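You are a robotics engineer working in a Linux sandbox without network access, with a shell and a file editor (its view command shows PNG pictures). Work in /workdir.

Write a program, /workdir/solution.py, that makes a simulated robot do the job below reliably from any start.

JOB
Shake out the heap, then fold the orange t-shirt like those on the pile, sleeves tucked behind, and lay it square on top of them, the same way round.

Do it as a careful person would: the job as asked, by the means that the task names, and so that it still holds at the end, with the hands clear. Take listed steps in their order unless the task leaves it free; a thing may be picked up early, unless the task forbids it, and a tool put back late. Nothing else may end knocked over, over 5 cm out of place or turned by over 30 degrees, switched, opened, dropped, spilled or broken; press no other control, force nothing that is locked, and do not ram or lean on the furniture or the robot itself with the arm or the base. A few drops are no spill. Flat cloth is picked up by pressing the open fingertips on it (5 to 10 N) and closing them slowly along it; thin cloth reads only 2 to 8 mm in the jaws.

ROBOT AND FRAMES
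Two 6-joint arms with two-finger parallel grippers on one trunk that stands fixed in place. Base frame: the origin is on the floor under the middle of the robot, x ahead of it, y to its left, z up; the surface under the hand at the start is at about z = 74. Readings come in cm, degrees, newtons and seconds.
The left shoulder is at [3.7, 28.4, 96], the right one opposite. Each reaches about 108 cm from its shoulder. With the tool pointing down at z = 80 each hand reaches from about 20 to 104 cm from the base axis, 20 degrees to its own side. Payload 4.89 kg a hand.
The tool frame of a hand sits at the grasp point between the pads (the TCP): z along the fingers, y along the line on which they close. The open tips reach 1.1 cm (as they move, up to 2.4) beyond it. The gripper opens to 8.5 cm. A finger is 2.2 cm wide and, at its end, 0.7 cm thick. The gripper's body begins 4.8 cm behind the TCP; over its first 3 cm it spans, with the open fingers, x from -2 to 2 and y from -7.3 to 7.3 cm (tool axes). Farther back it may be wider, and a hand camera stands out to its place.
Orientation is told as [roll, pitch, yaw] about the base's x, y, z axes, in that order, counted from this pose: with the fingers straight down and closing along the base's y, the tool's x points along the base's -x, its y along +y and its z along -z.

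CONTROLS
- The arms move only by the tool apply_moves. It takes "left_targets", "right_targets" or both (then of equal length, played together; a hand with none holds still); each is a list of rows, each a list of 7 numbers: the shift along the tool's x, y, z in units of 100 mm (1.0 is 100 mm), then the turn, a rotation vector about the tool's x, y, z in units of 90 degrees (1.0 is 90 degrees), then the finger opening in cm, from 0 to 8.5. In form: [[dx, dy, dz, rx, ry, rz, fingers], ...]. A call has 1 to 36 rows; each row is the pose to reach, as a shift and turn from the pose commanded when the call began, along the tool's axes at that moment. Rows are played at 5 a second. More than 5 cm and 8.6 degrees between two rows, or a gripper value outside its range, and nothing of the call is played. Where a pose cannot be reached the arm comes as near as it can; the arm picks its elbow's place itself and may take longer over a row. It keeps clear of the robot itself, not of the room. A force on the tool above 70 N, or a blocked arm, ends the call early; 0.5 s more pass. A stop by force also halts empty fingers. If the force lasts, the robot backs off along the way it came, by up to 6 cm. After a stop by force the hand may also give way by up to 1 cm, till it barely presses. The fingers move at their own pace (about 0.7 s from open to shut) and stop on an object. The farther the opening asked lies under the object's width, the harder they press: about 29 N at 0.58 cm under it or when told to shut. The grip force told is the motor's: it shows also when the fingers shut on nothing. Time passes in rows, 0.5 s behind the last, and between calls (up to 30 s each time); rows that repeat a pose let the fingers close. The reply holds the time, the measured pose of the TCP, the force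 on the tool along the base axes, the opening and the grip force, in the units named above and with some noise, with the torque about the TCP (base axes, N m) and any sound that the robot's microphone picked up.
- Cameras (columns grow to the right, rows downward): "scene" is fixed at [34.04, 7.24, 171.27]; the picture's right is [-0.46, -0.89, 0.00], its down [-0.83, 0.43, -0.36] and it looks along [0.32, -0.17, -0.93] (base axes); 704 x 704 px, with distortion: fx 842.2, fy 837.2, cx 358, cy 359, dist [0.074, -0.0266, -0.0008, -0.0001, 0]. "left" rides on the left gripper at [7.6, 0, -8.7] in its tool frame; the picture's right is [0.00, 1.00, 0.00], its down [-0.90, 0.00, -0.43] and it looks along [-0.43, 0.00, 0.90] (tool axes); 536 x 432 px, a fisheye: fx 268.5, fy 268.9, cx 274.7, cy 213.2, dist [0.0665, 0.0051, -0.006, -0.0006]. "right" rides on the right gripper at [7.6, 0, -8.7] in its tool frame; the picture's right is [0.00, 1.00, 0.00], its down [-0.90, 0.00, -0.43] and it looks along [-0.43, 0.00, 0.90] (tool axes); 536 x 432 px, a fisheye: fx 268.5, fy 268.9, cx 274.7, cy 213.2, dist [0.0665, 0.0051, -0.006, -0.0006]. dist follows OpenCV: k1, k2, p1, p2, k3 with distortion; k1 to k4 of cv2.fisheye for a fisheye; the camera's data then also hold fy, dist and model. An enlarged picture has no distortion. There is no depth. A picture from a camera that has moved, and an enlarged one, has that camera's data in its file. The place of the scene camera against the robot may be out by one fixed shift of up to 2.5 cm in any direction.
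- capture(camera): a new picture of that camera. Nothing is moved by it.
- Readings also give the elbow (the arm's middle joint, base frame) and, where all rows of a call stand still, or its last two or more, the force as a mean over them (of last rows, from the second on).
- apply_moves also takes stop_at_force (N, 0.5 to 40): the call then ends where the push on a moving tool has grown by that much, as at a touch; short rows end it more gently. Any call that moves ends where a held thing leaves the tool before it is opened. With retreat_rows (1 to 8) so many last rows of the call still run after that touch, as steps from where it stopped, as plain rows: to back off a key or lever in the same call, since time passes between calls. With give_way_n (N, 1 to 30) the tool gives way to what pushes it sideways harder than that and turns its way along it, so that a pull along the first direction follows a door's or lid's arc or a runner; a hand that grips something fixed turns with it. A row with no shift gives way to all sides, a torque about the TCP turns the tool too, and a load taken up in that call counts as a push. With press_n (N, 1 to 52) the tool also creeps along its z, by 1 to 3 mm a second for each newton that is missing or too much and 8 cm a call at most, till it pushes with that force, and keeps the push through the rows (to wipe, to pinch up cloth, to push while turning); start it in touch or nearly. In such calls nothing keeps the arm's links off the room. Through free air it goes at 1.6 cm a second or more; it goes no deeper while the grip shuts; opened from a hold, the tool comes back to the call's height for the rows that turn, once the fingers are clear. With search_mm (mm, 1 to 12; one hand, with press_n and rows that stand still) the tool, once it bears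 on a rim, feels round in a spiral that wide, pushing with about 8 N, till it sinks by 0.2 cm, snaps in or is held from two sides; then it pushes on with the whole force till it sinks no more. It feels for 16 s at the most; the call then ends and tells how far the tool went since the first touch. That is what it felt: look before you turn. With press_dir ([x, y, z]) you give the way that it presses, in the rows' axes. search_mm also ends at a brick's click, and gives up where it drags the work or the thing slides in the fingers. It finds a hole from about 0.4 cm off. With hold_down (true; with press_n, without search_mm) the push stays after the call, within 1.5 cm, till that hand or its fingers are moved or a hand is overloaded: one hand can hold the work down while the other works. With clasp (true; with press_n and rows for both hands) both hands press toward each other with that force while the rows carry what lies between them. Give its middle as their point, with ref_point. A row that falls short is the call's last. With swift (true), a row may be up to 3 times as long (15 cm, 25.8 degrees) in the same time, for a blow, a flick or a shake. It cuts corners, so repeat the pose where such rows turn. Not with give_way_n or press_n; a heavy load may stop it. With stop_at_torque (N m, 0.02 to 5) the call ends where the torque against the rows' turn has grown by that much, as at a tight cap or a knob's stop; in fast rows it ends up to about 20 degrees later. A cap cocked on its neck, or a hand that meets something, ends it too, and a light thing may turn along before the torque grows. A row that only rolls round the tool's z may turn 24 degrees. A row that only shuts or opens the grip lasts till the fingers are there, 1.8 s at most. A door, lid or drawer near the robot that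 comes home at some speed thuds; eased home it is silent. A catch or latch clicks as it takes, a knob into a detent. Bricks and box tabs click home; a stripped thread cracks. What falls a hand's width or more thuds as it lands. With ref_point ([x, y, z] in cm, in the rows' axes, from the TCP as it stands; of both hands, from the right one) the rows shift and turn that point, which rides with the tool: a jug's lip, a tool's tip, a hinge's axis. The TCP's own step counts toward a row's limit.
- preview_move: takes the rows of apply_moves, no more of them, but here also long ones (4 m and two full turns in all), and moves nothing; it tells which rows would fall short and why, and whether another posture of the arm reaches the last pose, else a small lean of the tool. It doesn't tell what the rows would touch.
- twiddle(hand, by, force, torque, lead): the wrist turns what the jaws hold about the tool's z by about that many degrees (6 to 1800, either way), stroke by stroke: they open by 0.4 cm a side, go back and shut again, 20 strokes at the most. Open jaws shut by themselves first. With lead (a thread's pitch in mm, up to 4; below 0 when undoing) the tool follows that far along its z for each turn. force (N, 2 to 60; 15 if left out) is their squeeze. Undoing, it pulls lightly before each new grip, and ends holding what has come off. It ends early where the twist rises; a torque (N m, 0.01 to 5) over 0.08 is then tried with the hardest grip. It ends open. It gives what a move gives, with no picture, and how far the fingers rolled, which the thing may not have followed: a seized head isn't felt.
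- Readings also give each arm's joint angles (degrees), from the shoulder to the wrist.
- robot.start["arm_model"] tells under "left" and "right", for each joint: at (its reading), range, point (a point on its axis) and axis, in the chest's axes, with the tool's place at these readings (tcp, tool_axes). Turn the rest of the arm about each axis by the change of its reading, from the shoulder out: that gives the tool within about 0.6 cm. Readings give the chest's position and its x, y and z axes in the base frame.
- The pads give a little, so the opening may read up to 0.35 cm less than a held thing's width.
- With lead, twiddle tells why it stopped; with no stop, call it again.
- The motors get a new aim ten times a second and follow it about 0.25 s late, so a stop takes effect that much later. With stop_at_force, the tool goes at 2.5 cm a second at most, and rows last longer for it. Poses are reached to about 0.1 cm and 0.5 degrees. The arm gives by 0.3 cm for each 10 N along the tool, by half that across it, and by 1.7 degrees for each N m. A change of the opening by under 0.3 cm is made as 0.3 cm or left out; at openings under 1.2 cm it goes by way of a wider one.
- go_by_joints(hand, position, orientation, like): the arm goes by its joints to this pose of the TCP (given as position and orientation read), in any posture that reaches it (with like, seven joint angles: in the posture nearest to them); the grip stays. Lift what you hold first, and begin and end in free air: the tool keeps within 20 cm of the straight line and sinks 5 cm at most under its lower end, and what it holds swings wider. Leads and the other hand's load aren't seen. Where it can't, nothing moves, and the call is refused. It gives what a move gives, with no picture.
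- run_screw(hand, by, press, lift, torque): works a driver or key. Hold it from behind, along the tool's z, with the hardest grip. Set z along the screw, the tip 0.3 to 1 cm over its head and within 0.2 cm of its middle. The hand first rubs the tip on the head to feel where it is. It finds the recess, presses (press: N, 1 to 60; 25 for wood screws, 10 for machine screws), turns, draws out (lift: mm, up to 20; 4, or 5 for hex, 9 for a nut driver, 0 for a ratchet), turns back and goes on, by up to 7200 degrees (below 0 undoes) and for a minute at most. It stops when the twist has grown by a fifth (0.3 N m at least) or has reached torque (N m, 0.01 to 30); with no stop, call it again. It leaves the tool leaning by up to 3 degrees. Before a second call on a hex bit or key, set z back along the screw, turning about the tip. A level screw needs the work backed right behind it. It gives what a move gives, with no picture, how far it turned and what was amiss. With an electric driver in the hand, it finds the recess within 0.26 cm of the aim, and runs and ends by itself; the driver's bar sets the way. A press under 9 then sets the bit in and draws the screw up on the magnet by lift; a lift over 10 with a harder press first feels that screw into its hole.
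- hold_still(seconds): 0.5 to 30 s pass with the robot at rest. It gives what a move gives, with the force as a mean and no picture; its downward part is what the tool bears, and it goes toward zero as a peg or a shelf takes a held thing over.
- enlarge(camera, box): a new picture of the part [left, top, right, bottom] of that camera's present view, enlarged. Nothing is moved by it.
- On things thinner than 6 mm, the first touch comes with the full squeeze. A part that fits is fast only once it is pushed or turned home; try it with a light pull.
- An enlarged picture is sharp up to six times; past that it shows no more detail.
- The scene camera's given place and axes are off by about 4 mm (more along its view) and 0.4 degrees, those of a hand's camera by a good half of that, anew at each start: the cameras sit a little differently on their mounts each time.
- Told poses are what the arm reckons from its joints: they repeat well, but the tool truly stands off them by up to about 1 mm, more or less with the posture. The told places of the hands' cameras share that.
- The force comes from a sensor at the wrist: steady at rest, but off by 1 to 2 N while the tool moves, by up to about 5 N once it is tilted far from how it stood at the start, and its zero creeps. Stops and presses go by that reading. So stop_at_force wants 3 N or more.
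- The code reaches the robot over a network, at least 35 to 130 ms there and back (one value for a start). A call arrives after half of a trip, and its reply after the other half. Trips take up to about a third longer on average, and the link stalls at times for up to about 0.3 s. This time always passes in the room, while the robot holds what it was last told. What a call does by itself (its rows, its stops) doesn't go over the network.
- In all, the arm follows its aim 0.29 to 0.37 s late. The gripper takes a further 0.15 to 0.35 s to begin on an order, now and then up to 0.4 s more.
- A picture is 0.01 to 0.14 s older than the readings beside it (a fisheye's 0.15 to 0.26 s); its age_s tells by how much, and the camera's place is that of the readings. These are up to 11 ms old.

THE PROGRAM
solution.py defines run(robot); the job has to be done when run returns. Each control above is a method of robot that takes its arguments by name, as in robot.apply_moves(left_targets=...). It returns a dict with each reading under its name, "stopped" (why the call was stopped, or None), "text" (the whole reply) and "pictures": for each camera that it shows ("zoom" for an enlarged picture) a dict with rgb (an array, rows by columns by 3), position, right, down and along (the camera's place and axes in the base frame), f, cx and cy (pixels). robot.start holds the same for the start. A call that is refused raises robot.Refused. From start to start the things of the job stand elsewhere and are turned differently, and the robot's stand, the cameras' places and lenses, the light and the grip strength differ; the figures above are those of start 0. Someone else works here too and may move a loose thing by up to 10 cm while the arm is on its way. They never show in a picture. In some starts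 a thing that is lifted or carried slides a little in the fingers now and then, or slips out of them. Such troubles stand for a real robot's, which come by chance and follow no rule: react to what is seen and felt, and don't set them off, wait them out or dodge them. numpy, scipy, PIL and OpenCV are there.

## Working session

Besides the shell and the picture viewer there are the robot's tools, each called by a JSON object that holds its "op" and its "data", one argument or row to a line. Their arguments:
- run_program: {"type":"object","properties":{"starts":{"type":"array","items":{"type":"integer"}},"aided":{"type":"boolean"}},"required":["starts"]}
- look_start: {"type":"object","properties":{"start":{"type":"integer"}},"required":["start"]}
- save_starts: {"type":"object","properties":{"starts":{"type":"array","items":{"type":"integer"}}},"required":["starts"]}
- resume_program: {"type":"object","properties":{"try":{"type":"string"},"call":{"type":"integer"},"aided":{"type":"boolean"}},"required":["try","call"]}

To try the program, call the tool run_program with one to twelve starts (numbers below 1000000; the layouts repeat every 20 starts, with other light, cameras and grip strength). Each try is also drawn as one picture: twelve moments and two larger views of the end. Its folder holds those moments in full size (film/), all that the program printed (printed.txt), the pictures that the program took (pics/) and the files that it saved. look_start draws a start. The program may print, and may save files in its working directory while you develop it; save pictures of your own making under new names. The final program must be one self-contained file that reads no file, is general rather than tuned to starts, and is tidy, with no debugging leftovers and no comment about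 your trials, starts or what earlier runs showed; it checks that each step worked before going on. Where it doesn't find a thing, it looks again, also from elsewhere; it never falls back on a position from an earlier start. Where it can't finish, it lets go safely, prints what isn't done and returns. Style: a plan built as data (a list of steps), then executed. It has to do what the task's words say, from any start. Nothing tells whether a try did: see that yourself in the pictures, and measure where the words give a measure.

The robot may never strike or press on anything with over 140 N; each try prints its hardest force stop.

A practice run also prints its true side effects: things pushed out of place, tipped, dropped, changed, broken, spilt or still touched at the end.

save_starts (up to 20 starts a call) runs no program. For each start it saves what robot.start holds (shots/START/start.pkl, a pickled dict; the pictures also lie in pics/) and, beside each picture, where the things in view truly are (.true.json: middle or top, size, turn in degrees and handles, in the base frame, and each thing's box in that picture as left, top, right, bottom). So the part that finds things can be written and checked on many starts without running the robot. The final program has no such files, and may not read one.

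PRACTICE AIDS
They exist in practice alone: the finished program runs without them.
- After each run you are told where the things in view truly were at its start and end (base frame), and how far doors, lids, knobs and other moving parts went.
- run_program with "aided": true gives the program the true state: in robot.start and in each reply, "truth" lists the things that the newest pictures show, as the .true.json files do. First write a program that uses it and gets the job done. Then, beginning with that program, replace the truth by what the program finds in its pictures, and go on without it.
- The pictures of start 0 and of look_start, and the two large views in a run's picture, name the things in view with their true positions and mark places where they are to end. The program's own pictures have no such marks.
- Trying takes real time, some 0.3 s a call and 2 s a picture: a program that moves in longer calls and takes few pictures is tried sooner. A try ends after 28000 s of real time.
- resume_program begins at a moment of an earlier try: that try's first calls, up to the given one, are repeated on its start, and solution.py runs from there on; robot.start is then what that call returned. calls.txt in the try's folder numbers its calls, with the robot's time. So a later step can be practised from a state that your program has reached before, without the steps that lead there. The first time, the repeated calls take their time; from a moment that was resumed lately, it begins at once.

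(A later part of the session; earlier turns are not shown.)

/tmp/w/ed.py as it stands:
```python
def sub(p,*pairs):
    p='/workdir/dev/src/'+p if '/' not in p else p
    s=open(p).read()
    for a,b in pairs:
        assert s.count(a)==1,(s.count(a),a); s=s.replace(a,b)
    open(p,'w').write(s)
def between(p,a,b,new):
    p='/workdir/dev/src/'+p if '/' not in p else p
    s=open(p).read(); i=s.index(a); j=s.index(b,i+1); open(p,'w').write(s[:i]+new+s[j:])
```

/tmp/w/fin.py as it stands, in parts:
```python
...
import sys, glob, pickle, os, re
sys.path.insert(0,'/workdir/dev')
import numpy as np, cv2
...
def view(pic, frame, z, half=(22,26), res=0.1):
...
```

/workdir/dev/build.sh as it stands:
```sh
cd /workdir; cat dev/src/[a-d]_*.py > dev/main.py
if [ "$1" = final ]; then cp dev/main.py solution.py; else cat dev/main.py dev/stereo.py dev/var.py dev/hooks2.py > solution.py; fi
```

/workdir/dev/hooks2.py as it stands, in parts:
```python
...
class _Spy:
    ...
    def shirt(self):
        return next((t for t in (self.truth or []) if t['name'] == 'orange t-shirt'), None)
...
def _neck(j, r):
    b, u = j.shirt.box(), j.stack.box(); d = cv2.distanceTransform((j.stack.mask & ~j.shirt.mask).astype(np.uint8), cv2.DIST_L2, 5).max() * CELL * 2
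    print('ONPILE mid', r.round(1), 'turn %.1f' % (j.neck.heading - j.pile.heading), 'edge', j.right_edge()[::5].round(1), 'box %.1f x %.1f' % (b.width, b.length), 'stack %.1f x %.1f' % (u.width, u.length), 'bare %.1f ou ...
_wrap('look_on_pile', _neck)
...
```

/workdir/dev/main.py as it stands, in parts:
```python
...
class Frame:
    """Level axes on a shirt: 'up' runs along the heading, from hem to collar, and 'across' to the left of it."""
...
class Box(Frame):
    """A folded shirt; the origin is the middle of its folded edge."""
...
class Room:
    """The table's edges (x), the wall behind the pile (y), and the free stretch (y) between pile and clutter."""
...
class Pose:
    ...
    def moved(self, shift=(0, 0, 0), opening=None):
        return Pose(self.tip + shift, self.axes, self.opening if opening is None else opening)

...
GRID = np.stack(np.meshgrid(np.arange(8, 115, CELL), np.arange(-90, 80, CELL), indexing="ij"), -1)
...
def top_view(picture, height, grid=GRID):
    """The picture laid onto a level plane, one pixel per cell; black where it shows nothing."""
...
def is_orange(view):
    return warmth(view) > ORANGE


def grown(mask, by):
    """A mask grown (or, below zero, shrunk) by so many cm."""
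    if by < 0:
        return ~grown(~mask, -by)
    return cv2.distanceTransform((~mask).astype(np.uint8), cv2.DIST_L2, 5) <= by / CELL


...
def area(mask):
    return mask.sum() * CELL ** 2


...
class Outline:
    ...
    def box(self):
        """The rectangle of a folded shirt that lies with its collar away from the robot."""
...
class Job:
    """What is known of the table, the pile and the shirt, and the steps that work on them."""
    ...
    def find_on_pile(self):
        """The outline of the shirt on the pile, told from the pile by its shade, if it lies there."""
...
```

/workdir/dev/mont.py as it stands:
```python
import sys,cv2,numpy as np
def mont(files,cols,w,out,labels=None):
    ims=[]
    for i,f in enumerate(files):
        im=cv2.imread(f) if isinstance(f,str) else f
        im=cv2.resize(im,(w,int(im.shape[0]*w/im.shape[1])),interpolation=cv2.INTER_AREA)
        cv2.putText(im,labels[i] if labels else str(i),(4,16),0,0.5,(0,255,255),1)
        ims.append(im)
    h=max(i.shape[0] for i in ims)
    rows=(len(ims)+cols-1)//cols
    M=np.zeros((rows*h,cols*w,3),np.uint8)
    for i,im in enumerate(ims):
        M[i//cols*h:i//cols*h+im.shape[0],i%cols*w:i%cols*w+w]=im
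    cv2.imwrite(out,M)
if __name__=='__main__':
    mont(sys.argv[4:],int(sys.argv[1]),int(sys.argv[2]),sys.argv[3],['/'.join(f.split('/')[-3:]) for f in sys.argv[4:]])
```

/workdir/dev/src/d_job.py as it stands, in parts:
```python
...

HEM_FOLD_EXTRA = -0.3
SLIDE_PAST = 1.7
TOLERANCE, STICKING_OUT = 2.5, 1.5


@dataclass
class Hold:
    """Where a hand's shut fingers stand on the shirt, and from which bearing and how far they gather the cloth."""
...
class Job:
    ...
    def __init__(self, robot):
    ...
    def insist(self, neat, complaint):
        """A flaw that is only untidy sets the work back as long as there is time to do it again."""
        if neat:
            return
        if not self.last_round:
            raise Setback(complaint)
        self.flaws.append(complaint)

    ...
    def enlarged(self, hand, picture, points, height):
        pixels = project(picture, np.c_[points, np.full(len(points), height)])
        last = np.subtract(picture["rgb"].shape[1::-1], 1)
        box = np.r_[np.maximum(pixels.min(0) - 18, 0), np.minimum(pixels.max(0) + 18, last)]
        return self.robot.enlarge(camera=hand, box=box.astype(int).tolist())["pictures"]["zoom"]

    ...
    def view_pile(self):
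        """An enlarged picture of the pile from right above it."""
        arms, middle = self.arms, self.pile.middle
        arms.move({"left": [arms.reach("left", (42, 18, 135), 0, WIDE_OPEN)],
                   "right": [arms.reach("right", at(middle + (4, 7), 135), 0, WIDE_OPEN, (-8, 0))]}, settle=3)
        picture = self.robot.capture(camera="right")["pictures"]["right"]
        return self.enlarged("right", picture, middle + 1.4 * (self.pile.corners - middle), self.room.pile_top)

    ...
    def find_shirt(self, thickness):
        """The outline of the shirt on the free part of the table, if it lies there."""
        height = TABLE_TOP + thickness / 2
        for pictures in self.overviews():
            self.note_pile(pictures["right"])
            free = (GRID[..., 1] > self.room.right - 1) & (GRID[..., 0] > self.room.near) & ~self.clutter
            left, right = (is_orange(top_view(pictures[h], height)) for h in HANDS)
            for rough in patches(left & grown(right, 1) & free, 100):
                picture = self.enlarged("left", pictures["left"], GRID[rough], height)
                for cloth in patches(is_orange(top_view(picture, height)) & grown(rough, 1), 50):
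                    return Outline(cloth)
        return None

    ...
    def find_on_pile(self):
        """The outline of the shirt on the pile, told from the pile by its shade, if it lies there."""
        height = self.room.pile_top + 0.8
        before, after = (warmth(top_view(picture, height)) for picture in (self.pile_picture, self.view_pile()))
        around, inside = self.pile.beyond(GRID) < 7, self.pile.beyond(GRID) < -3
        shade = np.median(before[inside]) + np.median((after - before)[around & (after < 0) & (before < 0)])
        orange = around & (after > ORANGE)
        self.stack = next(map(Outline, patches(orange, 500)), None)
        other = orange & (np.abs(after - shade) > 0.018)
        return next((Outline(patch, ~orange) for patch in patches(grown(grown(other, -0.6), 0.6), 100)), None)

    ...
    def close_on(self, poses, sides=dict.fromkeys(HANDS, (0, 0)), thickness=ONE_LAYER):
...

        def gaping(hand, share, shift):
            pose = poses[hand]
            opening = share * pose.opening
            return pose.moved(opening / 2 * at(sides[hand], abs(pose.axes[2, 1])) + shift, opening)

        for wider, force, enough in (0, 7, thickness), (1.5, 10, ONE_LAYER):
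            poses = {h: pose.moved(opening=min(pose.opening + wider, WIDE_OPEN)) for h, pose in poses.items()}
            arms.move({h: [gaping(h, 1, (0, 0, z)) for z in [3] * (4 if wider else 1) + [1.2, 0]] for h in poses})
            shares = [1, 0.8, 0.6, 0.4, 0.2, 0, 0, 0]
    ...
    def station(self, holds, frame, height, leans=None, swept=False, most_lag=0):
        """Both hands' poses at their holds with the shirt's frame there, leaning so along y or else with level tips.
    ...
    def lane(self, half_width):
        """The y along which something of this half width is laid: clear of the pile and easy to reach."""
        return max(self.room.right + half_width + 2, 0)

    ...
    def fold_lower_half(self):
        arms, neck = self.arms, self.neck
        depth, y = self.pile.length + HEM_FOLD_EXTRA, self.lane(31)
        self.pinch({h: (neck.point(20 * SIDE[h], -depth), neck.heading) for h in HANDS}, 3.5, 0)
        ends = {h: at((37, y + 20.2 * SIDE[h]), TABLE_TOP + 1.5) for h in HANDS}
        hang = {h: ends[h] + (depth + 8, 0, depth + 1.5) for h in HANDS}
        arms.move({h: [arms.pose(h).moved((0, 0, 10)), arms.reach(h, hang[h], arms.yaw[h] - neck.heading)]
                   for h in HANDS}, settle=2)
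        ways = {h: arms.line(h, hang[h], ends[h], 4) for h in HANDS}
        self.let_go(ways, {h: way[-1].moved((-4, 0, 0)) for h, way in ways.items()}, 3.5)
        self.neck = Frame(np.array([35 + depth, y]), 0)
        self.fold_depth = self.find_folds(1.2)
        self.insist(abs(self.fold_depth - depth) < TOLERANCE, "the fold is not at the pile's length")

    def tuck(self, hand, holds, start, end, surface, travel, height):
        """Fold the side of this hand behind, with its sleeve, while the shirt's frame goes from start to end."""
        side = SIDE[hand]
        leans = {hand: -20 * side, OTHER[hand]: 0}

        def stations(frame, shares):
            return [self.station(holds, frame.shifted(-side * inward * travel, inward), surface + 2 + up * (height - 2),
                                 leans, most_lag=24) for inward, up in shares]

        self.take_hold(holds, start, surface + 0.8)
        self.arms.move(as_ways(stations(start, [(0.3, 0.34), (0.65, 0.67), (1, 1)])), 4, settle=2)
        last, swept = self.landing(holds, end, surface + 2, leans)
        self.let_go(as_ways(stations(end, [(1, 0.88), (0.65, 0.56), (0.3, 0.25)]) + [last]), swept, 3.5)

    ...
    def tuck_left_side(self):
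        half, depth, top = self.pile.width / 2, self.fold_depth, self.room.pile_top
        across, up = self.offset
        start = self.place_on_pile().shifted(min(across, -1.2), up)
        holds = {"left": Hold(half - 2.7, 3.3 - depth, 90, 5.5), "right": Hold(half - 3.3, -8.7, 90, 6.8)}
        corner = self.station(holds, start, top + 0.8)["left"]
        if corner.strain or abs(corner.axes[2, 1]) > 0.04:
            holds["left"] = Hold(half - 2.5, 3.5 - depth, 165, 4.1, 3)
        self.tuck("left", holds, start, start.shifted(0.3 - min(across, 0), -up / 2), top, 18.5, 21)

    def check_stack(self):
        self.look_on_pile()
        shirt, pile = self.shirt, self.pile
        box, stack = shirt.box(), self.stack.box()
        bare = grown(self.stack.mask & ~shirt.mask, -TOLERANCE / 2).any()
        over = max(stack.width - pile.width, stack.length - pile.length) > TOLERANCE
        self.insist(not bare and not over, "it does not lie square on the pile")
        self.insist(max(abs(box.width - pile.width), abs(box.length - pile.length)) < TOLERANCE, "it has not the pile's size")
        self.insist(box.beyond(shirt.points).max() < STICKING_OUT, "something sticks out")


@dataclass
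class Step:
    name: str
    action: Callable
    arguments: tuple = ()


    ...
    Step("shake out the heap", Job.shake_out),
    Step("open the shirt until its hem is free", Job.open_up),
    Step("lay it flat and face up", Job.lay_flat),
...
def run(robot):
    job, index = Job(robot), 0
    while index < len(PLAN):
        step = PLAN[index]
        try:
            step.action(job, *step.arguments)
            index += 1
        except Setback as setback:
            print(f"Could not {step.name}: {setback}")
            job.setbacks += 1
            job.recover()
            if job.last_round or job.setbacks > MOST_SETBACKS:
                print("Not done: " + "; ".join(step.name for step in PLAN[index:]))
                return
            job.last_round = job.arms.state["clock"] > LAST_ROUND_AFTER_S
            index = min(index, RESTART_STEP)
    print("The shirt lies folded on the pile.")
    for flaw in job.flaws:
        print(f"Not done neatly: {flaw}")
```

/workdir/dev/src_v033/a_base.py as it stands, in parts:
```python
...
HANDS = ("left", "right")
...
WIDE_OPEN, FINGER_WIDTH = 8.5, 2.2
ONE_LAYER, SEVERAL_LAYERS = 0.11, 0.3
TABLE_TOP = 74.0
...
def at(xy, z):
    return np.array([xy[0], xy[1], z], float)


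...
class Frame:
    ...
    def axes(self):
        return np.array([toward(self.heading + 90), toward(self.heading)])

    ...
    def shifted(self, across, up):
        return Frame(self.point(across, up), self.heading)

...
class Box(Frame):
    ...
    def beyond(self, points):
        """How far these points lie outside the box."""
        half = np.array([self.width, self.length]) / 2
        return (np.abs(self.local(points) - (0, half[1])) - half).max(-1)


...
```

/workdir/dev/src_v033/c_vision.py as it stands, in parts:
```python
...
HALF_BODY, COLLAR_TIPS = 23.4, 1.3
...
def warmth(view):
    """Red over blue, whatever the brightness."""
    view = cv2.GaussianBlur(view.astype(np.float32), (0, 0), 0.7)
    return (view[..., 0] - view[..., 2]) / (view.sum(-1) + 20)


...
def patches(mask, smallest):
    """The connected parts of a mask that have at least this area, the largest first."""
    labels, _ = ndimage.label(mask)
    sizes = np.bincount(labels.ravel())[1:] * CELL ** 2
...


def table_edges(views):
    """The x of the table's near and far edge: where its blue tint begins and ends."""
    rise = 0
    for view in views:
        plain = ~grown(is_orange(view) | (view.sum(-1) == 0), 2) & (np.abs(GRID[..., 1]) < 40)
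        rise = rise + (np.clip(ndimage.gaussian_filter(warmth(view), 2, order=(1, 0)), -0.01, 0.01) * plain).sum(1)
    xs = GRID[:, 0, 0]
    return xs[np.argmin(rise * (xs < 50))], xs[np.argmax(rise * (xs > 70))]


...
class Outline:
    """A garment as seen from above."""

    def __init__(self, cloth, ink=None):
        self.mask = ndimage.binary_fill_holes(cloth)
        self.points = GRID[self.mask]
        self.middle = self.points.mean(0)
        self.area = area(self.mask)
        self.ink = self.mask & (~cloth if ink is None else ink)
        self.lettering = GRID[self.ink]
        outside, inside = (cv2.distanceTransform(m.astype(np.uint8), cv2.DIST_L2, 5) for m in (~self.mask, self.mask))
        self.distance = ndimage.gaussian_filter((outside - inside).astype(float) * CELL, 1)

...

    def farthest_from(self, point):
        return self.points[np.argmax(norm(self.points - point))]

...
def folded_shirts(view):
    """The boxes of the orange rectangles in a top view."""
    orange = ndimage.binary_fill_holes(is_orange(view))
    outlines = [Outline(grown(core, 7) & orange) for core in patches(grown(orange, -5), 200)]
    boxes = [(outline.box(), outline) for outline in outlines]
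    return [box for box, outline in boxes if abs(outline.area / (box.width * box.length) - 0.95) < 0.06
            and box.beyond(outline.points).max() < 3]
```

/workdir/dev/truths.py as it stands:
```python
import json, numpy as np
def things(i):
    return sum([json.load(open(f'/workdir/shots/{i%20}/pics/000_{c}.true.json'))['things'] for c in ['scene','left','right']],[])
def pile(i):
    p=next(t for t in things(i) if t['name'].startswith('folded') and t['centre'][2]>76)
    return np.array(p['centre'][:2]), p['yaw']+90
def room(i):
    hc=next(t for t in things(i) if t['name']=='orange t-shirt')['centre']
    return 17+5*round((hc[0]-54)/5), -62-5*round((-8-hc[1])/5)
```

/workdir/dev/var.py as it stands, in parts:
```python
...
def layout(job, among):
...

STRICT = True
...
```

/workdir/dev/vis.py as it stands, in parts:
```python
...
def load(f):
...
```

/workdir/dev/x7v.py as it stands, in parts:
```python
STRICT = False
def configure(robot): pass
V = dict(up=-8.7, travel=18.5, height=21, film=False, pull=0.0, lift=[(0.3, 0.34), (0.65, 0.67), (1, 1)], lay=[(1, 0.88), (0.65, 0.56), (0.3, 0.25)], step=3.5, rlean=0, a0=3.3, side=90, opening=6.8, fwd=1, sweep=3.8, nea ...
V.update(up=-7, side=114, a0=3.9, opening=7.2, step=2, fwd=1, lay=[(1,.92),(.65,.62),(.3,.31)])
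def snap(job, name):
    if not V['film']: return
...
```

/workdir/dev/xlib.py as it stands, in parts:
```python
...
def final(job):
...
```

View /tmp/w/a.png

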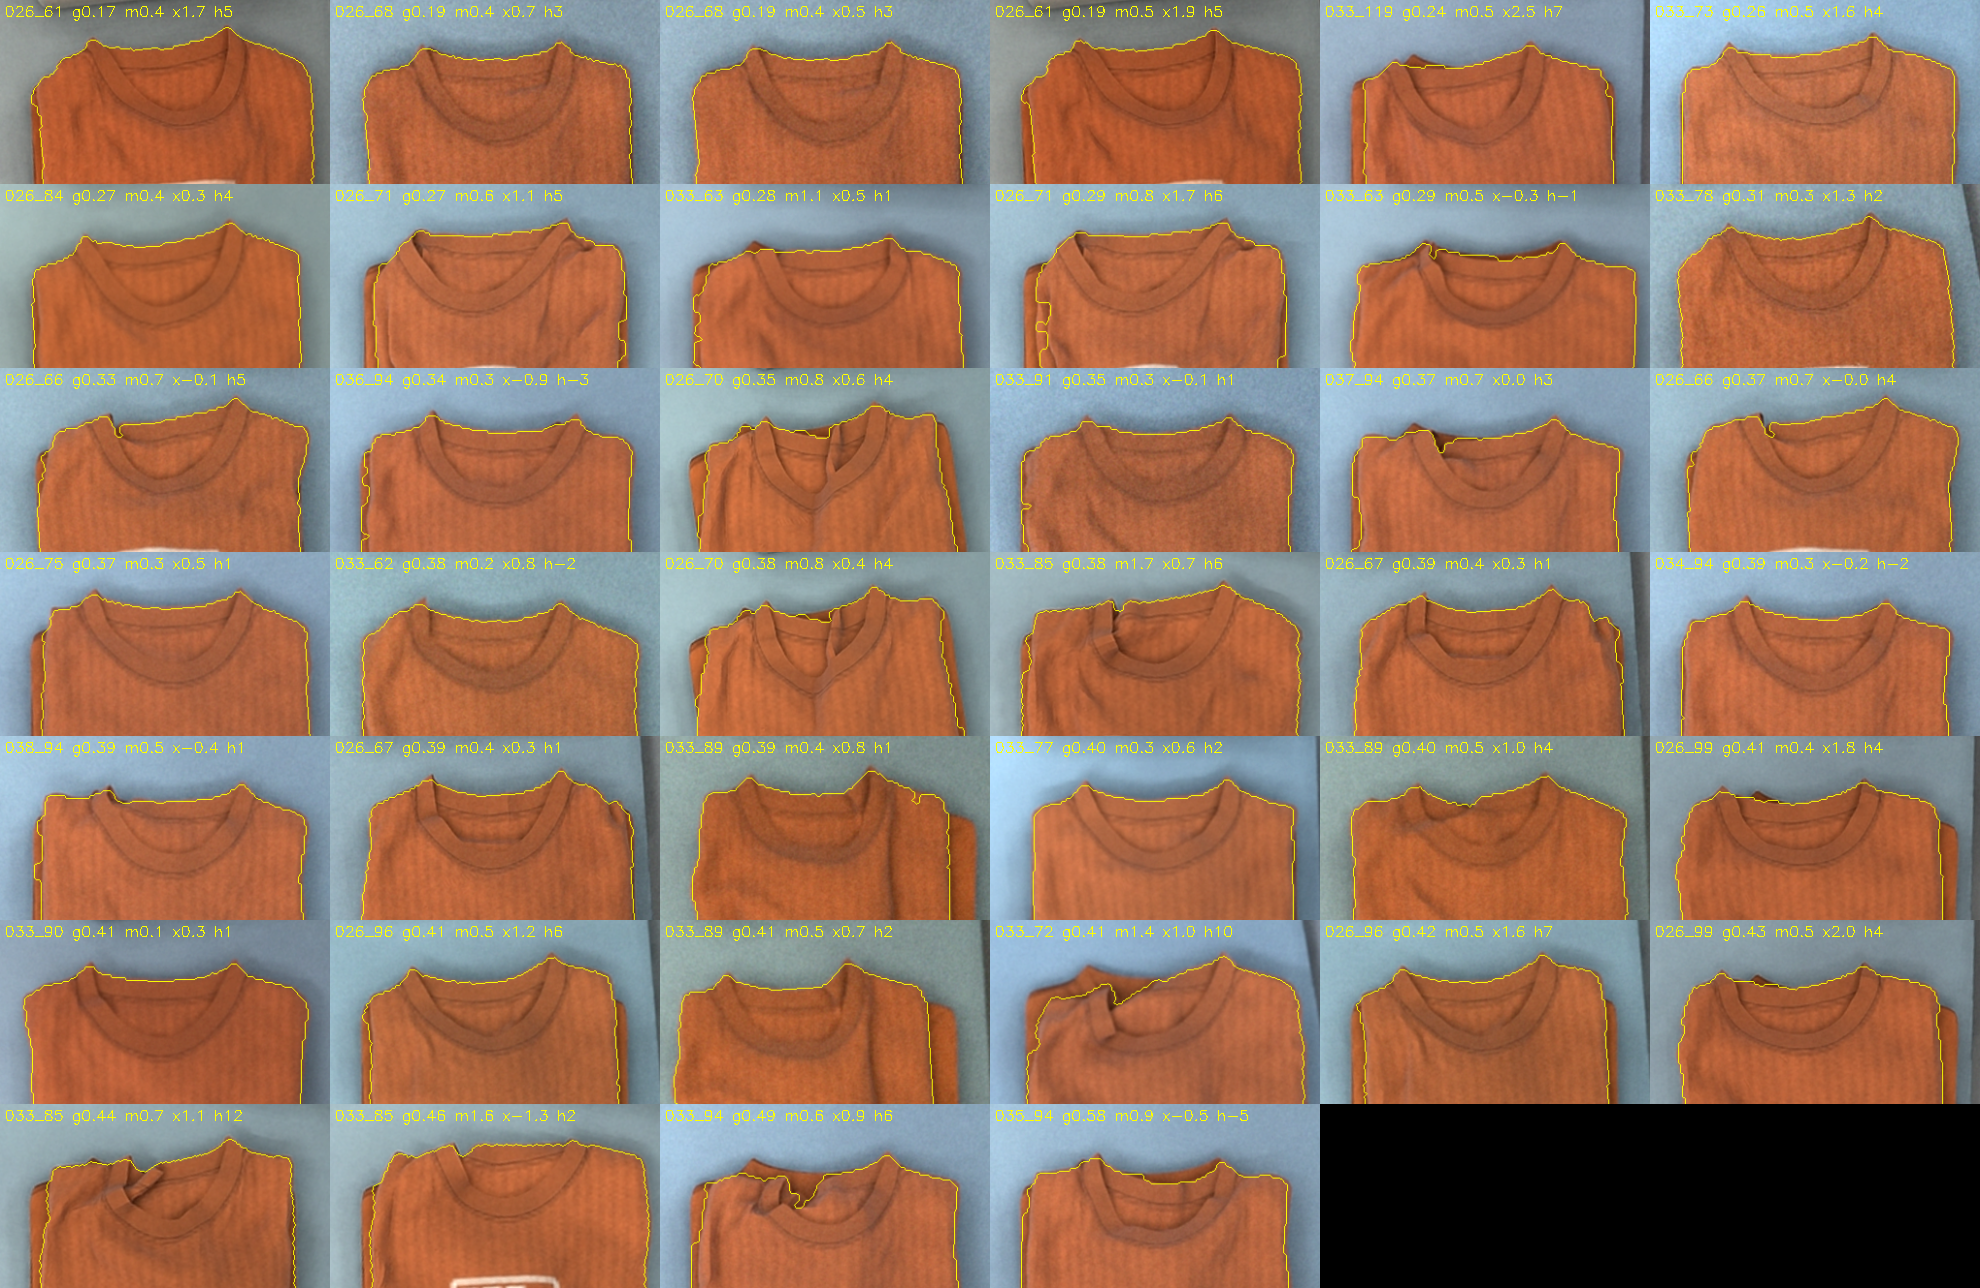

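```bash
cd /workdir; cat > /tmp/w/col.py <<'E'
import sys,glob,pickle,re; sys.path[:0]=['/workdir/dev','/tmp/w']
from main import *
from mont import mont
import fin
R=[]; TH=float(sys.argv[2])
for d in sorted(sum([glob.glob(f'/workdir/runs/{a}_*') for a in sys.argv[1].split(',')],[])):
  last=None
  for f in sorted(glob.glob(d+'/look*final.pkl')):
    k=int(f.split('look')[-1][:2])
    D=pickle.load(open(f,'rb')); j=Job.__new__(Job); j.room=Room(**D['room']); j.pile=Box(**D['pile']); j.pile_picture=D['before']; j.view_pile=lambda:D['pics']['zoom']
    if j.pile_picture is None:
        s=d.split('start')[1]; j.pile_picture=pickle.load(open('/workdir/runs/%s/look11_final.pkl'%{'94':'033_start94','67':'026_start67'}[s],'rb'))['before']
    j.shirt=j.find_on_pile()
    if not j.shirt: continue
    b=j.shirt.box()
    if b.width>31.5 or j.stack.box().width>32 or (last and k-last<4): continue
    last=k
    v=top_view(D['pics']['zoom'],j.room.pile_top+.8)
    light=cv2.GaussianBlur(v[...,0].astype(np.float32),(0,0),0.7)
    ratio=light/(ndimage.grey_closing(light,size=(11,11))+1e-6)
    inner=grown(j.stack.mask,-0.8)&~grown(~is_orange(v),0.8)&~grown(grown(j.shirt.ink,2.5),-1)
    m=inner&(ratio<TH)
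    im,P=fin.view(D['pics']['zoom'],Frame(j.pile.middle,j.pile.heading),j.room.pile_top+.8)
    for c in cv2.findContours(m.astype(np.uint8),cv2.RETR_EXTERNAL,cv2.CHAIN_APPROX_NONE)[0]: cv2.polylines(im,[P(GRID[c[:,0,1],c[:,0,0]])],True,(0,255,255),1)
    R.append((area(m),im[30:480,50:390],'%s %.1f %.1f'%(d.split('/')[-1].replace('start',''),area(m),area(inner&(ratio<TH-.1)))))
R.sort(key=lambda r:r[0])
mont([r[1] for r in R],8,245,'/tmp/w/a.png',[r[2] for r in R])
E
python3 /tmp/w/col.py 026,033,034,035,036,037,038 0.84
```

```text
(no output)
```

View /tmp/w/a.png

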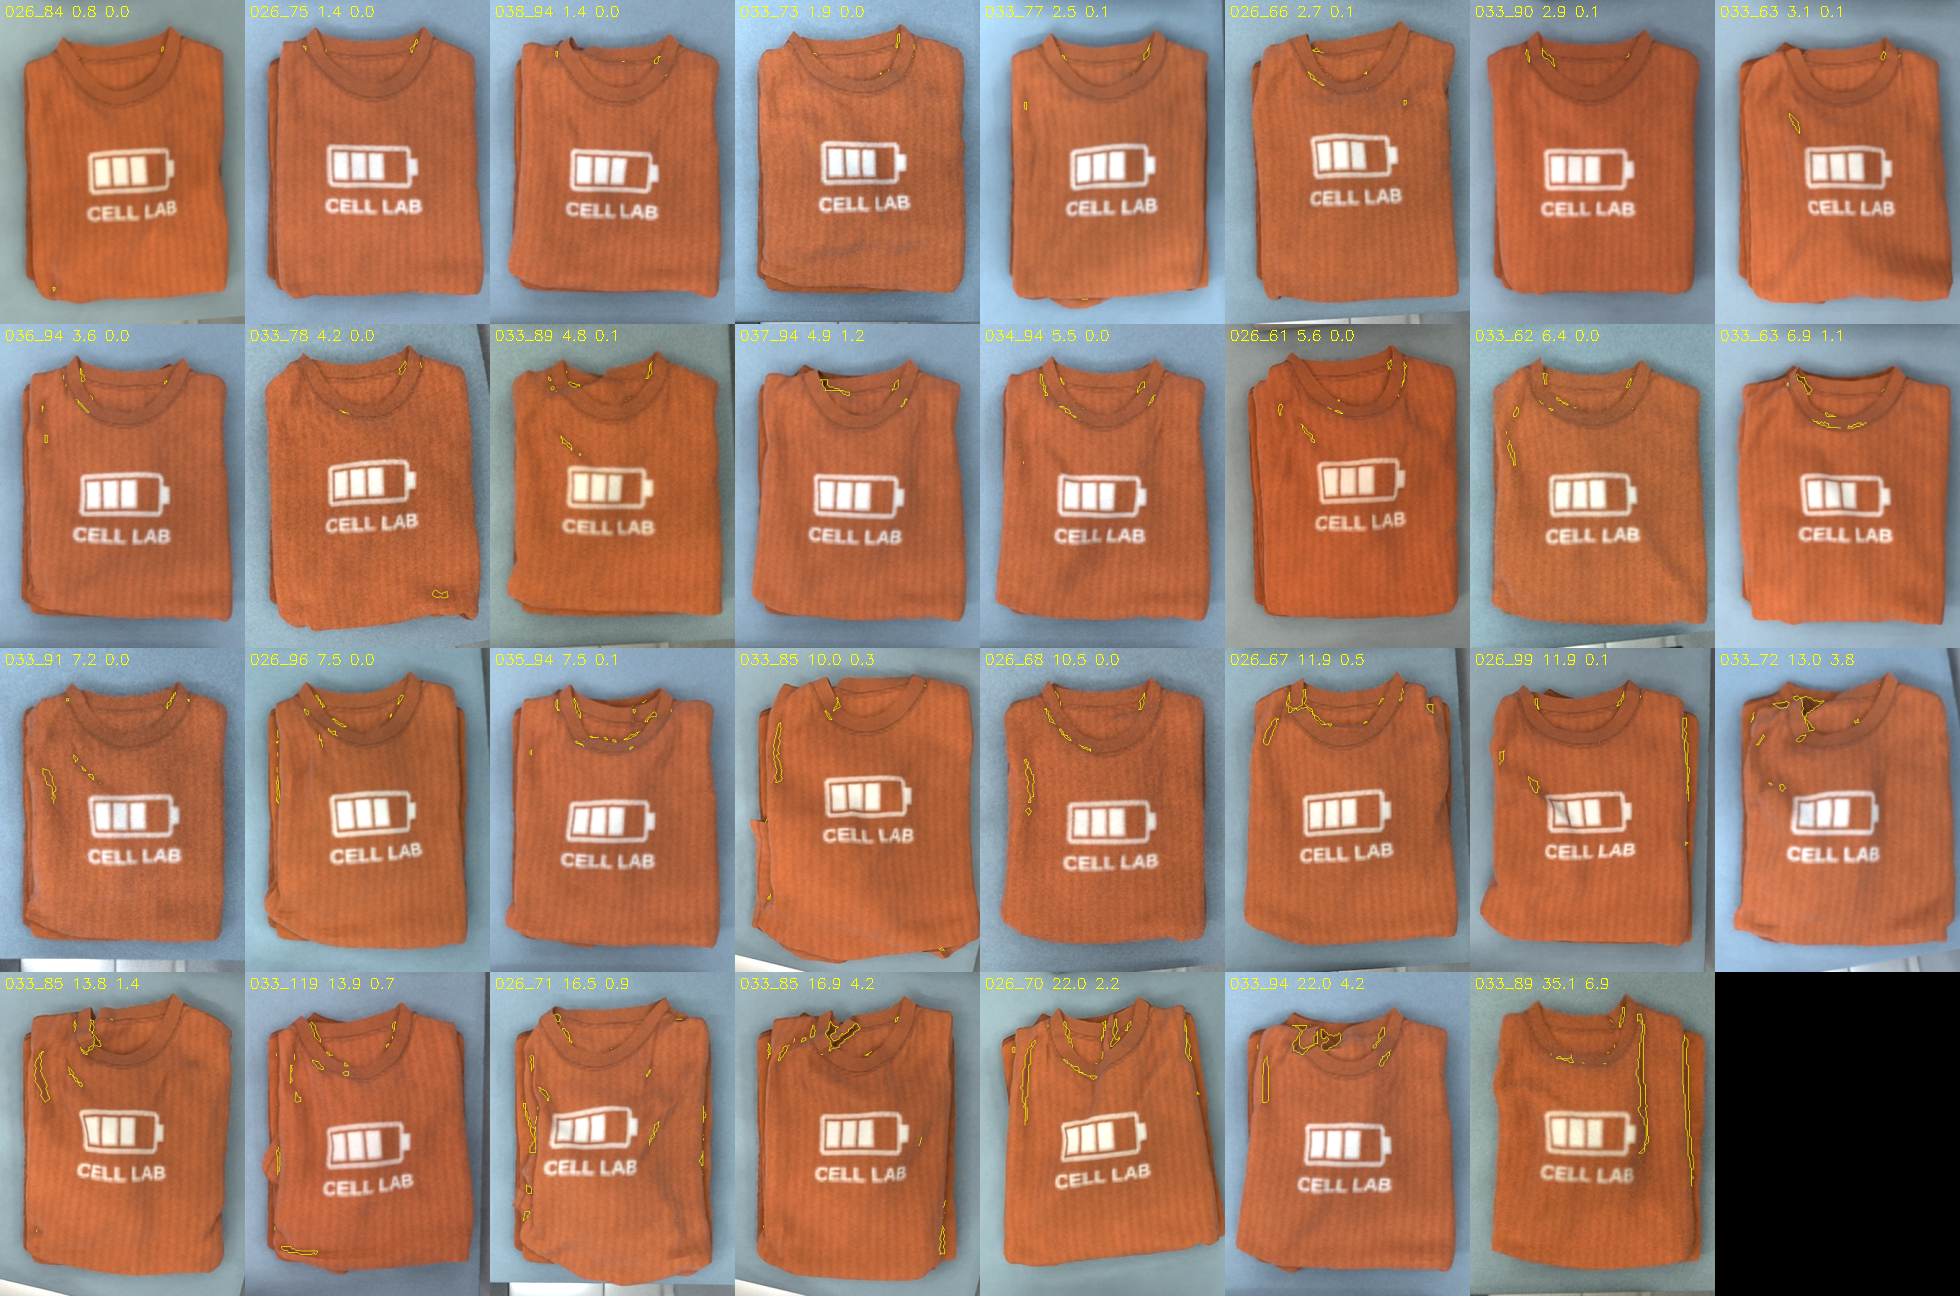

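```bash
cd /workdir; for s in 63 85 89; do grep -E "^PILE" runs/033_start$s/printed.txt | sed -E 's/Box.*heading=np.float64\(([^)]{5}).*/\1/' | tr '\n' ' '; echo; done; python3 - <<'E'
import pickle,glob
for s in (63,85,89,72,119):
    out=[]
    for f in sorted(glob.glob(f'/workdir/runs/033_start{s}/look*.pkl')):
        D=pickle.load(open(f,'rb')); t=[t for t in D['truth'] if t['name'].startswith('folded')]
        v=[(x['middle'][:2],x.get('turn',x.get('turned_deg',x.get('turn_deg')))) for x in t]
        if not out or v!=out[-1][1]: out.append((f.split('/')[-1][4:-4],v))
    print(s,*out,sep='\n  ')
print(t[0].keys())
E
sed -i "s/^mont(\[r\[1\]/print([r[2] for r in R]); mont([r[1]/" /tmp/w/col.py; python3 /tmp/w/col.py 026,033,034,035,036,037,038 0.79
```

```text
PILE [ 57.19 -40.39] 1.823 PILE [ 57.17 -40.39] 1.818 PILE [ 57.15 -40.52] 1.815 
PILE [ 47.13 -44.86] 13.36 PILE [ 47.16 -44.87] 13.27 PILE [ 47.15 -44.87] 13.29 PILE [ 47.18 -45.06] 13.58 
PILE [ 41.21 -46.58] -0.83 PILE [ 41.23 -46.55] -0.82 PILE [ 41.26 -48.35] -2.61 
63
  ('01_shakeout', [])
85
  ('01_shakeout', [])
89
  ('01_shakeout', [])
72
  ('01_shakeout', [])
119
  ('01_shakeout', [])
['026_84 0.0 0.0', '026_75 0.1 0.0', '033_91 0.1 0.0', '033_73 0.2 0.0', '026_66 0.2 0.0', '038_94 0.2 0.0', '034_94 0.3 0.0', '033_63 0.4 0.0', '036_94 0.5 0.0', '026_61 0.6 0.0', '033_77 0.6 0.0', '033_90 0.7 0.0', '033_62 0.8 0.0', '033_78 0.8 0.0', '033_89 0.8 0.0', '026_96 1.0 0.0', '035_94 1.4 0.0', '026_68 1.5 0.0', '033_63 1.9 0.4', '037_94 2.1 0.8', '026_99 2.9 0.0', '033_85 3.4 0.1', '033_119 3.7 0.1', '026_67 4.4 0.0', '026_71 5.1 0.3', '033_85 5.5 0.4', '033_72 6.0 2.2', '026_70 6.9 0.3', '033_85 7.8 2.8', '033_94 12.4 0.4', '033_89 18.2 0.4']Traceback (most recent call last):
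  File "<stdin>", line 9, in <module>
IndexError: list index out of range
```

```bash
cd /workdir; python3 - <<'E'
import sys; sys.path.insert(0,'/tmp/w')
from ed import *
sub('dev/src/a_base.py',("ONE_LAYER, SEVERAL_LAYERS = 0.11, 0.3","ONE_LAYER, SEVERAL_LAYERS = 0.11, 0.2"))
sub('dev/src/c_vision.py',
('''def table_edges(views):''','''def creases(view):
    """Cells of orange cloth that lie in the narrow shadow of a crease."""
    light = cv2.GaussianBlur(view[..., 0].astype(np.float32), (0, 0), 0.7)
    plain = grown(grown(is_orange(view), -2.5), 1.7)
    return plain & (light < 0.79 * ndimage.grey_closing(light, size=(11, 11)))


def table_edges(views):'''),
('''    def __init__(self, cloth, ink=None):
        self.mask = ndimage.binary_fill_holes(cloth)
''','''    def __init__(self, cloth, view):
        self.view, self.mask = view, ndimage.binary_fill_holes(cloth)
'''),
('''        self.ink = self.mask & (~cloth if ink is None else ink)
''','''        self.ink = self.mask & ~is_orange(view)
'''),
('''    def farthest_from(self, point):''','''    def is_smooth(self):
        return area(creases(self.view) & self.mask) < 4

    def farthest_from(self, point):'''),
("Outline(grown(core, 7) & orange)","Outline(grown(core, 7) & orange, view)"))
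sub('dev/src/d_job.py',
('''HEM_FOLD_EXTRA = -0.3
SLIDE_PAST = 1.7
TOLERANCE, STICKING_OUT = 2.5, 1.5
''','''TOLERANCE, STICKING_OUT = 2.5, 1.5
ROUNDED_EDGES = 0.5  # by so much the pile looks smaller than it is
SLIDE_PAST = 1.7  # the shirt goes so far past its place, so that the last fold can be pinched on top of the pile
'''),
('''                picture = self.enlarged("left", pictures["left"], GRID[rough], height)
                for cloth in patches(is_orange(top_view(picture, height)) & grown(rough, 1), 50):
                    return Outline(cloth)
''','''                view = top_view(self.enlarged("left", pictures["left"], GRID[rough], height), height)
                for cloth in patches(is_orange(view) & grown(rough, 1), 50):
                    return Outline(cloth, view)
'''),
('''        before, after = (warmth(top_view(picture, height)) for picture in (self.pile_picture, self.view_pile()))
''','''        view = top_view(self.view_pile(), height)
        before, after = warmth(top_view(self.pile_picture, height)), warmth(view)
'''),
('''        self.stack = next(map(Outline, patches(orange, 500)), None)
''','''        self.stack = next((Outline(patch, view) for patch in patches(orange, 500)), None)
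'''),
("Outline(patch, ~orange)","Outline(patch, view)"),
('''        def gaping(hand, share, shift):
            pose = poses[hand]
            opening = share * pose.opening
            return pose.moved(opening / 2 * at(sides[hand], abs(pose.axes[2, 1])) + shift, opening)

        for wider, force, enough in (0, 7, thickness), (1.5, 10, ONE_LAYER):
            poses = {h: pose.moved(opening=min(pose.opening + wider, WIDE_OPEN)) for h, pose in poses.items()}
''','''        def gaping(hand, share, shift):
            pose = poses[hand]
            opening = share * min(pose.opening + wider, WIDE_OPEN)
            aside = (share * pose.opening - opening / 2) * np.asarray(sides[hand])
            return pose.moved(at(aside, opening / 2 * abs(pose.axes[2, 1])) + shift, opening)

        for wider, force, enough in (0, 7, thickness), (1.3, 9, ONE_LAYER), (2.6, 10, ONE_LAYER):
'''),
('''        depth, y = self.pile.length + HEM_FOLD_EXTRA, self.lane(31)
''','''        depth, y = self.pile.length - 1, self.lane(31)
'''),
("for h in HANDS}, 3.5, 0)","for h in HANDS}, 4.2, 0)"),
('''        self.insist(abs(self.fold_depth - depth) < TOLERANCE, "the fold is not at the pile's length")
''','''        excess = self.fold_depth + COLLAR_TIPS - self.pile.length - ROUNDED_EDGES
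        self.insist(abs(excess) < 0.7 * TOLERANCE, "the fold is not at the pile's length")
'''),
("frame.shifted(-side * inward * travel, inward), surface + 2 + up * (height - 2),\n                                 leans, most_lag=24) for inward, up in shares]",
 "frame.shifted(-side * inward * travel, 1.4 * inward),\n                                 surface + 2 + up * (height - 2), leans, most_lag=24) for inward, up in shares]"),
("[(1, 0.88), (0.65, 0.56), (0.3, 0.25)]) + [last]), swept, 3.5)","[(1, 0.91), (0.65, 0.6), (0.3, 0.29)]) + [last]), swept, 2)"),
('Hold(half - 3.3, -8.7, 90, 6.8)','Hold(half - 4.1, -7.6, 114, 7.2)'),
('''        self.insist(max(abs(box.width - pile.width), abs(box.length - pile.length)) < TOLERANCE, "it has not the pile's size")
''','''        excess = np.array([box.width - pile.width, box.length - pile.length]) - ROUNDED_EDGES
        self.insist(np.abs(excess).max() < TOLERANCE - ROUNDED_EDGES, "it has not the pile's size")
'''),
('''STICKING_OUT, "something sticks out")
''','''STICKING_OUT, "something sticks out")
        self.insist(self.stack.is_smooth(), "it is not smooth")
'''),
("    action: Callable\n    arguments: tuple = ()\n","    action: Callable\n"),
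("step.action(job, *step.arguments)","step.action(job)"),
("open the shirt until its hem is free","pull the shirt open"),
)
sub('dev/hooks2.py',("'bare %.1f out %.1f' % (d, b.beyond(j.shirt.points).max())","'bare %.1f out %.1f crease %.1f' % (d, b.beyond(j.shirt.points).max(), area(creases(j.stack.view) & j.stack.mask))"))
open('dev/var.py','w').write('''
STRICT = False
LAST_ROUND_AFTER_S = 200
def configure(robot): pass
''')
sub('/tmp/w/fin.py',("Outline(patches(m,50)[0])","Outline(patches(m,50)[0],top_view(pic,74+th/2))"))
sub('/tmp/w/col.py',("    m=inner&(ratio<TH)\n","    m=creases(v)&j.stack.mask\n"))
E
sh dev/build.sh; python3 /tmp/w/col.py 026,033,034,035,036,037,038 0.79; grep -n "Outline(" /tmp/w/*.py dev/fake.py dev/stereo.py | cut -c1-140; cat /tmp/w/fk.sh; bash /tmp/w/fk.sh 0 4 12 16 19 2>&1 | tail -30 | cut -c1-220
```

```text
['026_84 0.0 0.0', '026_75 0.1 0.0', '033_91 0.1 0.0', '033_73 0.2 0.0', '026_66 0.2 0.0', '038_94 0.2 0.0', '034_94 0.3 0.0', '033_63 0.4 0.0', '036_94 0.4 0.0', '033_77 0.6 0.0', '026_61 0.7 0.0', '033_90 0.7 0.0', '033_62 0.8 0.0', '033_78 0.8 0.0', '033_89 0.8 0.0', '026_96 1.0 0.0', '035_94 1.4 0.0', '026_68 1.5 0.0', '033_63 1.7 0.4', '037_94 2.1 0.8', '026_99 3.2 0.0', '033_85 3.2 0.1', '033_119 3.7 0.1', '026_71 3.9 0.3', '026_67 4.4 0.0', '033_85 5.5 0.4', '033_72 6.0 2.2', '026_70 6.9 0.3', '033_85 7.7 2.8', '033_94 12.4 0.4', '033_89 20.4 0.4']
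/tmp/w/fin.py:22:    return Outline(patches(m,50)[0],top_view(pic,74+th/2))
/tmp/w/m0.py:425:    outlines = [Outline(grown(core, 7) & orange) for core in patches(grown(orange, -5), 200)]
/tmp/w/t.py:12:    return S.Outline(m>0)
/tmp/w/t.py:17:    return S.Outline(S.patches(S.is_orange(S.top_view(d['pics']['zoom'],74.4))&z,10)[0])
/tmp/w/th.py:10:    o=Outline(patches(is_orange(top_view(d['pics']['zoom'],74.4))&grown(m,1.5),10)[0])
for s in "$@"; do ( timeout 250 python3 /tmp/w/t.py $s 2>&1 | sed 's/F\[0.0, 0.0, 0.0\]//g; s/np.float64//g' | grep -v "^ *$" > /tmp/w/fk$s.txt ) & 
if (( ++n % 2 == 0 )); then wait; fi; done; wait
for s in "$@"; do echo == $s; grep -E '!!|Could|Error|FLAW|folded on|Not done' /tmp/w/fk$s.txt | cut -c1-270 | head -12; done
== 0
TypeError: Outline.__init__() missing 1 required positional argument: 'view'
== 4
TypeError: Outline.__init__() missing 1 required positional argument: 'view'
== 12
TypeError: Outline.__init__() missing 1 required positional argument: 'view'
== 16
TypeError: Outline.__init__() missing 1 required positional argument: 'view'
== 19
TypeError: Outline.__init__() missing 1 required positional argument: 'view'
```

```bash
cd /workdir; cat /tmp/w/t.py | cut -c1-220; sed -i 's/return S.Outline(m>0)/return S.Outline(m>0, np.zeros(m.shape+(3,),np.uint8)+np.uint8([200,90,40]))/; s/&z,10)\[0\])/\&z,10)[0], S.top_view(d["pics"]["zoom"],74.4))/' /tmp/w/t.py; bash /tmp/w/fk.sh 0 4 12 16 19 3 2>&1 | tail -30 | cut -c1-220
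```

```text
import sys,os; sys.path[:0]=['/workdir','/workdir/dev']; os.makedirs('/tmp/w/f',exist_ok=True); os.chdir('/tmp/w/f')
import solution as S, numpy as np, cv2, truths, pickle, glob
from fake import Fake
st=int(sys.argv[1]); first=int(sys.argv[2]) if len(sys.argv)>2 else 0
near,wall=truths.room(st); pc,ph=truths.pile(st)
def shape(o,a,L=65,W=30,pr=True):
    half=np.array([(0,0),(7.2,-1.3),(8.5,.2),(14,2.6),(20.5,5.6),(28,10),(28.7,28),(23.4,27),(23.4,65)]); half=np.minimum(half,(W,L)); T=np.r_[half,half[::-1]*[-1,1]]
    fr=S.Frame(np.array(o,float),a); m=np.zeros(S.GRID.shape[:2],np.uint8)
    def fill(T,v): cv2.fillPoly(m,[((fr.point(T[:,0],-T[:,1])-S.GRID[0,0])/S.CELL)[:,::-1].astype(np.int32)],v)
    fill(T,1)
    if pr: fill(np.array([(-5,14),(5,14),(5,20),(-5,20)]),0)
    return S.Outline(m>0)
def real(k):
    f=glob.glob(f'/workdir/runs/005_start{st}/look0{k}*') or glob.glob(f'/workdir/runs/005_start0/look0{k}*')
    d=pickle.load(open(f[0],'rb')); r=d['room']
    z=(S.GRID[...,1]>r['right'])&((S.GRID[...,1]<r['left']-1)|(S.GRID[...,0]<r['near']+25))
    return S.Outline(S.patches(S.is_orange(S.top_view(d['pics']['zoom'],74.4))&z,10)[0])
cnt={}
def find_shirt(self,th):
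    next(self.overviews()); s=self.robot.step; k=cnt[s]=cnt.get(s,0)+1; y=self.lane(31)
    if s=='shakeout': return real(k)
    if s=='openup': return real(4) if k==1 else shape((near+66,y),0,pr=False)
    if s=='layflat': return [shape((near+66,y),0,pr=False),shape((near+34,-61),-90),shape((near+66,y),0)][k-1+(cnt['openup']>1 or st==5)]
    if s=='foldlowerhalf': return shape((72,y),0,36.3)
    return shape((72,y),0,36.3,13.2)
S.Job.find_shirt=find_shirt
def note(self,p):
    self.pile=S.Box(pc-17.9*S.toward(ph),ph-2,28,35.5); self.room.right=self.pile.corners[:,1].max()+2; self.room.wall=self.pile.corners[:,1].min()-2; return True
S.Job.note_pile=note; S.surface_height=lambda *a:77.9; S.table_edges=lambda v:(near+.7,near+80.5)
S.things_on_table=lambda v,r:(S.GRID[...,1]>wall+117)
S.Job.enlarged=lambda *a:None
def onpile(self):
    k=cnt['p']=cnt.get('p',0)+1
    self.view_pile(); f=self.place_on_pile().shifted(4 if k==1 and st in (4,16,19) else -1.5,0); self.stack=shape(f.origin+1.3*f.axes[1]*0,f.heading,36.3,14); return self.stack
S.Job.find_on_pile=onpile
_feel=S.Job.feel_pile_top
def feel(self): _feel(self); self.room.pile_top=77.9
S.Job.feel_pile_top=feel
if first: del S.PLAN[1:first]
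S.run(Fake(st))
== 0
IndexError: list index out of range
== 4
IndexError: list index out of range
== 12
IndexError: list index out of range
== 16
IndexError: list index out of range
== 19
IndexError: list index out of range
== 3
IndexError: list index out of range
```

```bash
cd /workdir; sed -i 's/np.zeros(m.shape+(3,),np.uint8)+np.uint8(\[200,90,40\])/np.where(m[...,None]>0,np.uint8([200,90,40]),np.uint8([190,190,200]))/' /tmp/w/t.py; bash /tmp/w/fk.sh 0 4 12 16 19 3 5 7 2>&1 | tail -40 | cut -c1-220
```

```text
== 0
FLAW the fold is not at the pile's length
   #107 rows 12 t 250.3 +3.1 real 0 L [37.9, -36.2, 87.4] [0, -24, -90] o4.30  R [63.2, -38.2, 87.4] [-24, 0, 0] o4.30    !! WALL r3 right body 0.7
The shirt lies folded on the pile.
== 4
FLAW the fold is not at the pile's length
   #117 rows 18 t 275.5 +4.3 real 0 L [36.8, -44.2, 87.7] [0, 0, -5] o5.50  R [62.7, -47.8, 87.2] [0, 0, 19] o7.20    !! IK left r17 [ 37. -44.  88.] err 5.6 q [62. 80.  2. 77. 90. 57.]
The shirt lies folded on the pile.
== 12
FLAW the fold is not at the pile's length
The shirt lies folded on the pile.
== 16
FLAW the fold is not at the pile's length
   #107 rows 13 t 253.5 +3.3 real 0 L [33.0, -45.6, 87.4] [2, -24, -95] o4.30  R [58.0, -49.4, 87.4] [-24, -2, -4] o4.30    !! ARMS r6 w2-sh 1.4
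   #120 rows 11 t 283.2 +2.9 real 0 L [29.7, -62.1, 99.6] [39, -67, -137] o0.70  R [54.4, -70.1, 101.2] [-10, -5, 18] o0.70    !! WALL r8 right body 0.7
The shirt lies folded on the pile.
== 19
FLAW the fold is not at the pile's length
   #111 rows 4 t 262.8 +1.5 real 0 R [42.4, -69.0, 81.1] [0, 0, 0] o5.50    !! WALL r2 right body 0.7
   #112 rows 8 t 265.1 +2.3 real 0 R [42.5, -66.3, 81.2] [0, 0, 0] o0.70  {'press_n': 7}  !! WALL r0 right body 0.7
   #114 rows 7 t 268.9 +2.1 real 0 R [42.0, -68.3, 91.7] [-32, 0, 0] o4.30    !! WALL r3 right body 0.9
   #118 rows 4 t 278.0 +1.5 real 0 L [26.9, -49.3, 80.9] [-7, -22, -104] o4.10  R [52.8, -48.9, 80.2] [0, 0, 24] o7.20    !! ARMS r3 w3-w2 1.9
   #119 rows 8 t 280.3 +2.3 real 0 L [28.9, -49.8, 80.7] [-7, -22, -104] o0.70  R [54.4, -52.1, 80.8] [0, 0, 24] o0.70  {'press_n': 7}  !! ARMS r0 w3-w2 1.9
The shirt lies folded on the pile.
== 3
FLAW the fold is not at the pile's length
The shirt lies folded on the pile.
== 5
FLAW the fold is not at the pile's length
The shirt lies folded on the pile.
== 7
FLAW the fold is not at the pile's length
   #107 rows 12 t 251.3 +3.1 real 0 L [31.3, -40.1, 87.4] [1, -24, -94] o4.30  R [56.4, -43.5, 87.4] [-24, -1, -3] o4.30    !! WALL r3 right body -0.1
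The shirt lies folded on the pile.
```

```bash
cd /workdir; python3 - <<'E'
import sys; sys.path.insert(0,'/tmp/w')
from ed import *
sub('dev/src/d_job.py',('corner = self.station(holds, start, top + 0.8)["left"]','corner = self.station(holds, start, top + 8)["left"]'))
E
sh dev/build.sh; bash /tmp/w/fk.sh 4 1 10 15 2>&1 | tail -40 | cut -c1-220; grep -n "^STRICT\|^LAST_ROUND" solution.py
```

```text
== 4
FLAW the fold is not at the pile's length
The shirt lies folded on the pile.
== 1
FLAW the fold is not at the pile's length
The shirt lies folded on the pile.
== 10
FLAW the fold is not at the pile's length
The shirt lies folded on the pile.
== 15
FLAW the fold is not at the pile's length
The shirt lies folded on the pile.
1028:LAST_ROUND_AFTER_S = 1500
1064:STRICT = False
1065:LAST_ROUND_AFTER_S = 200
```

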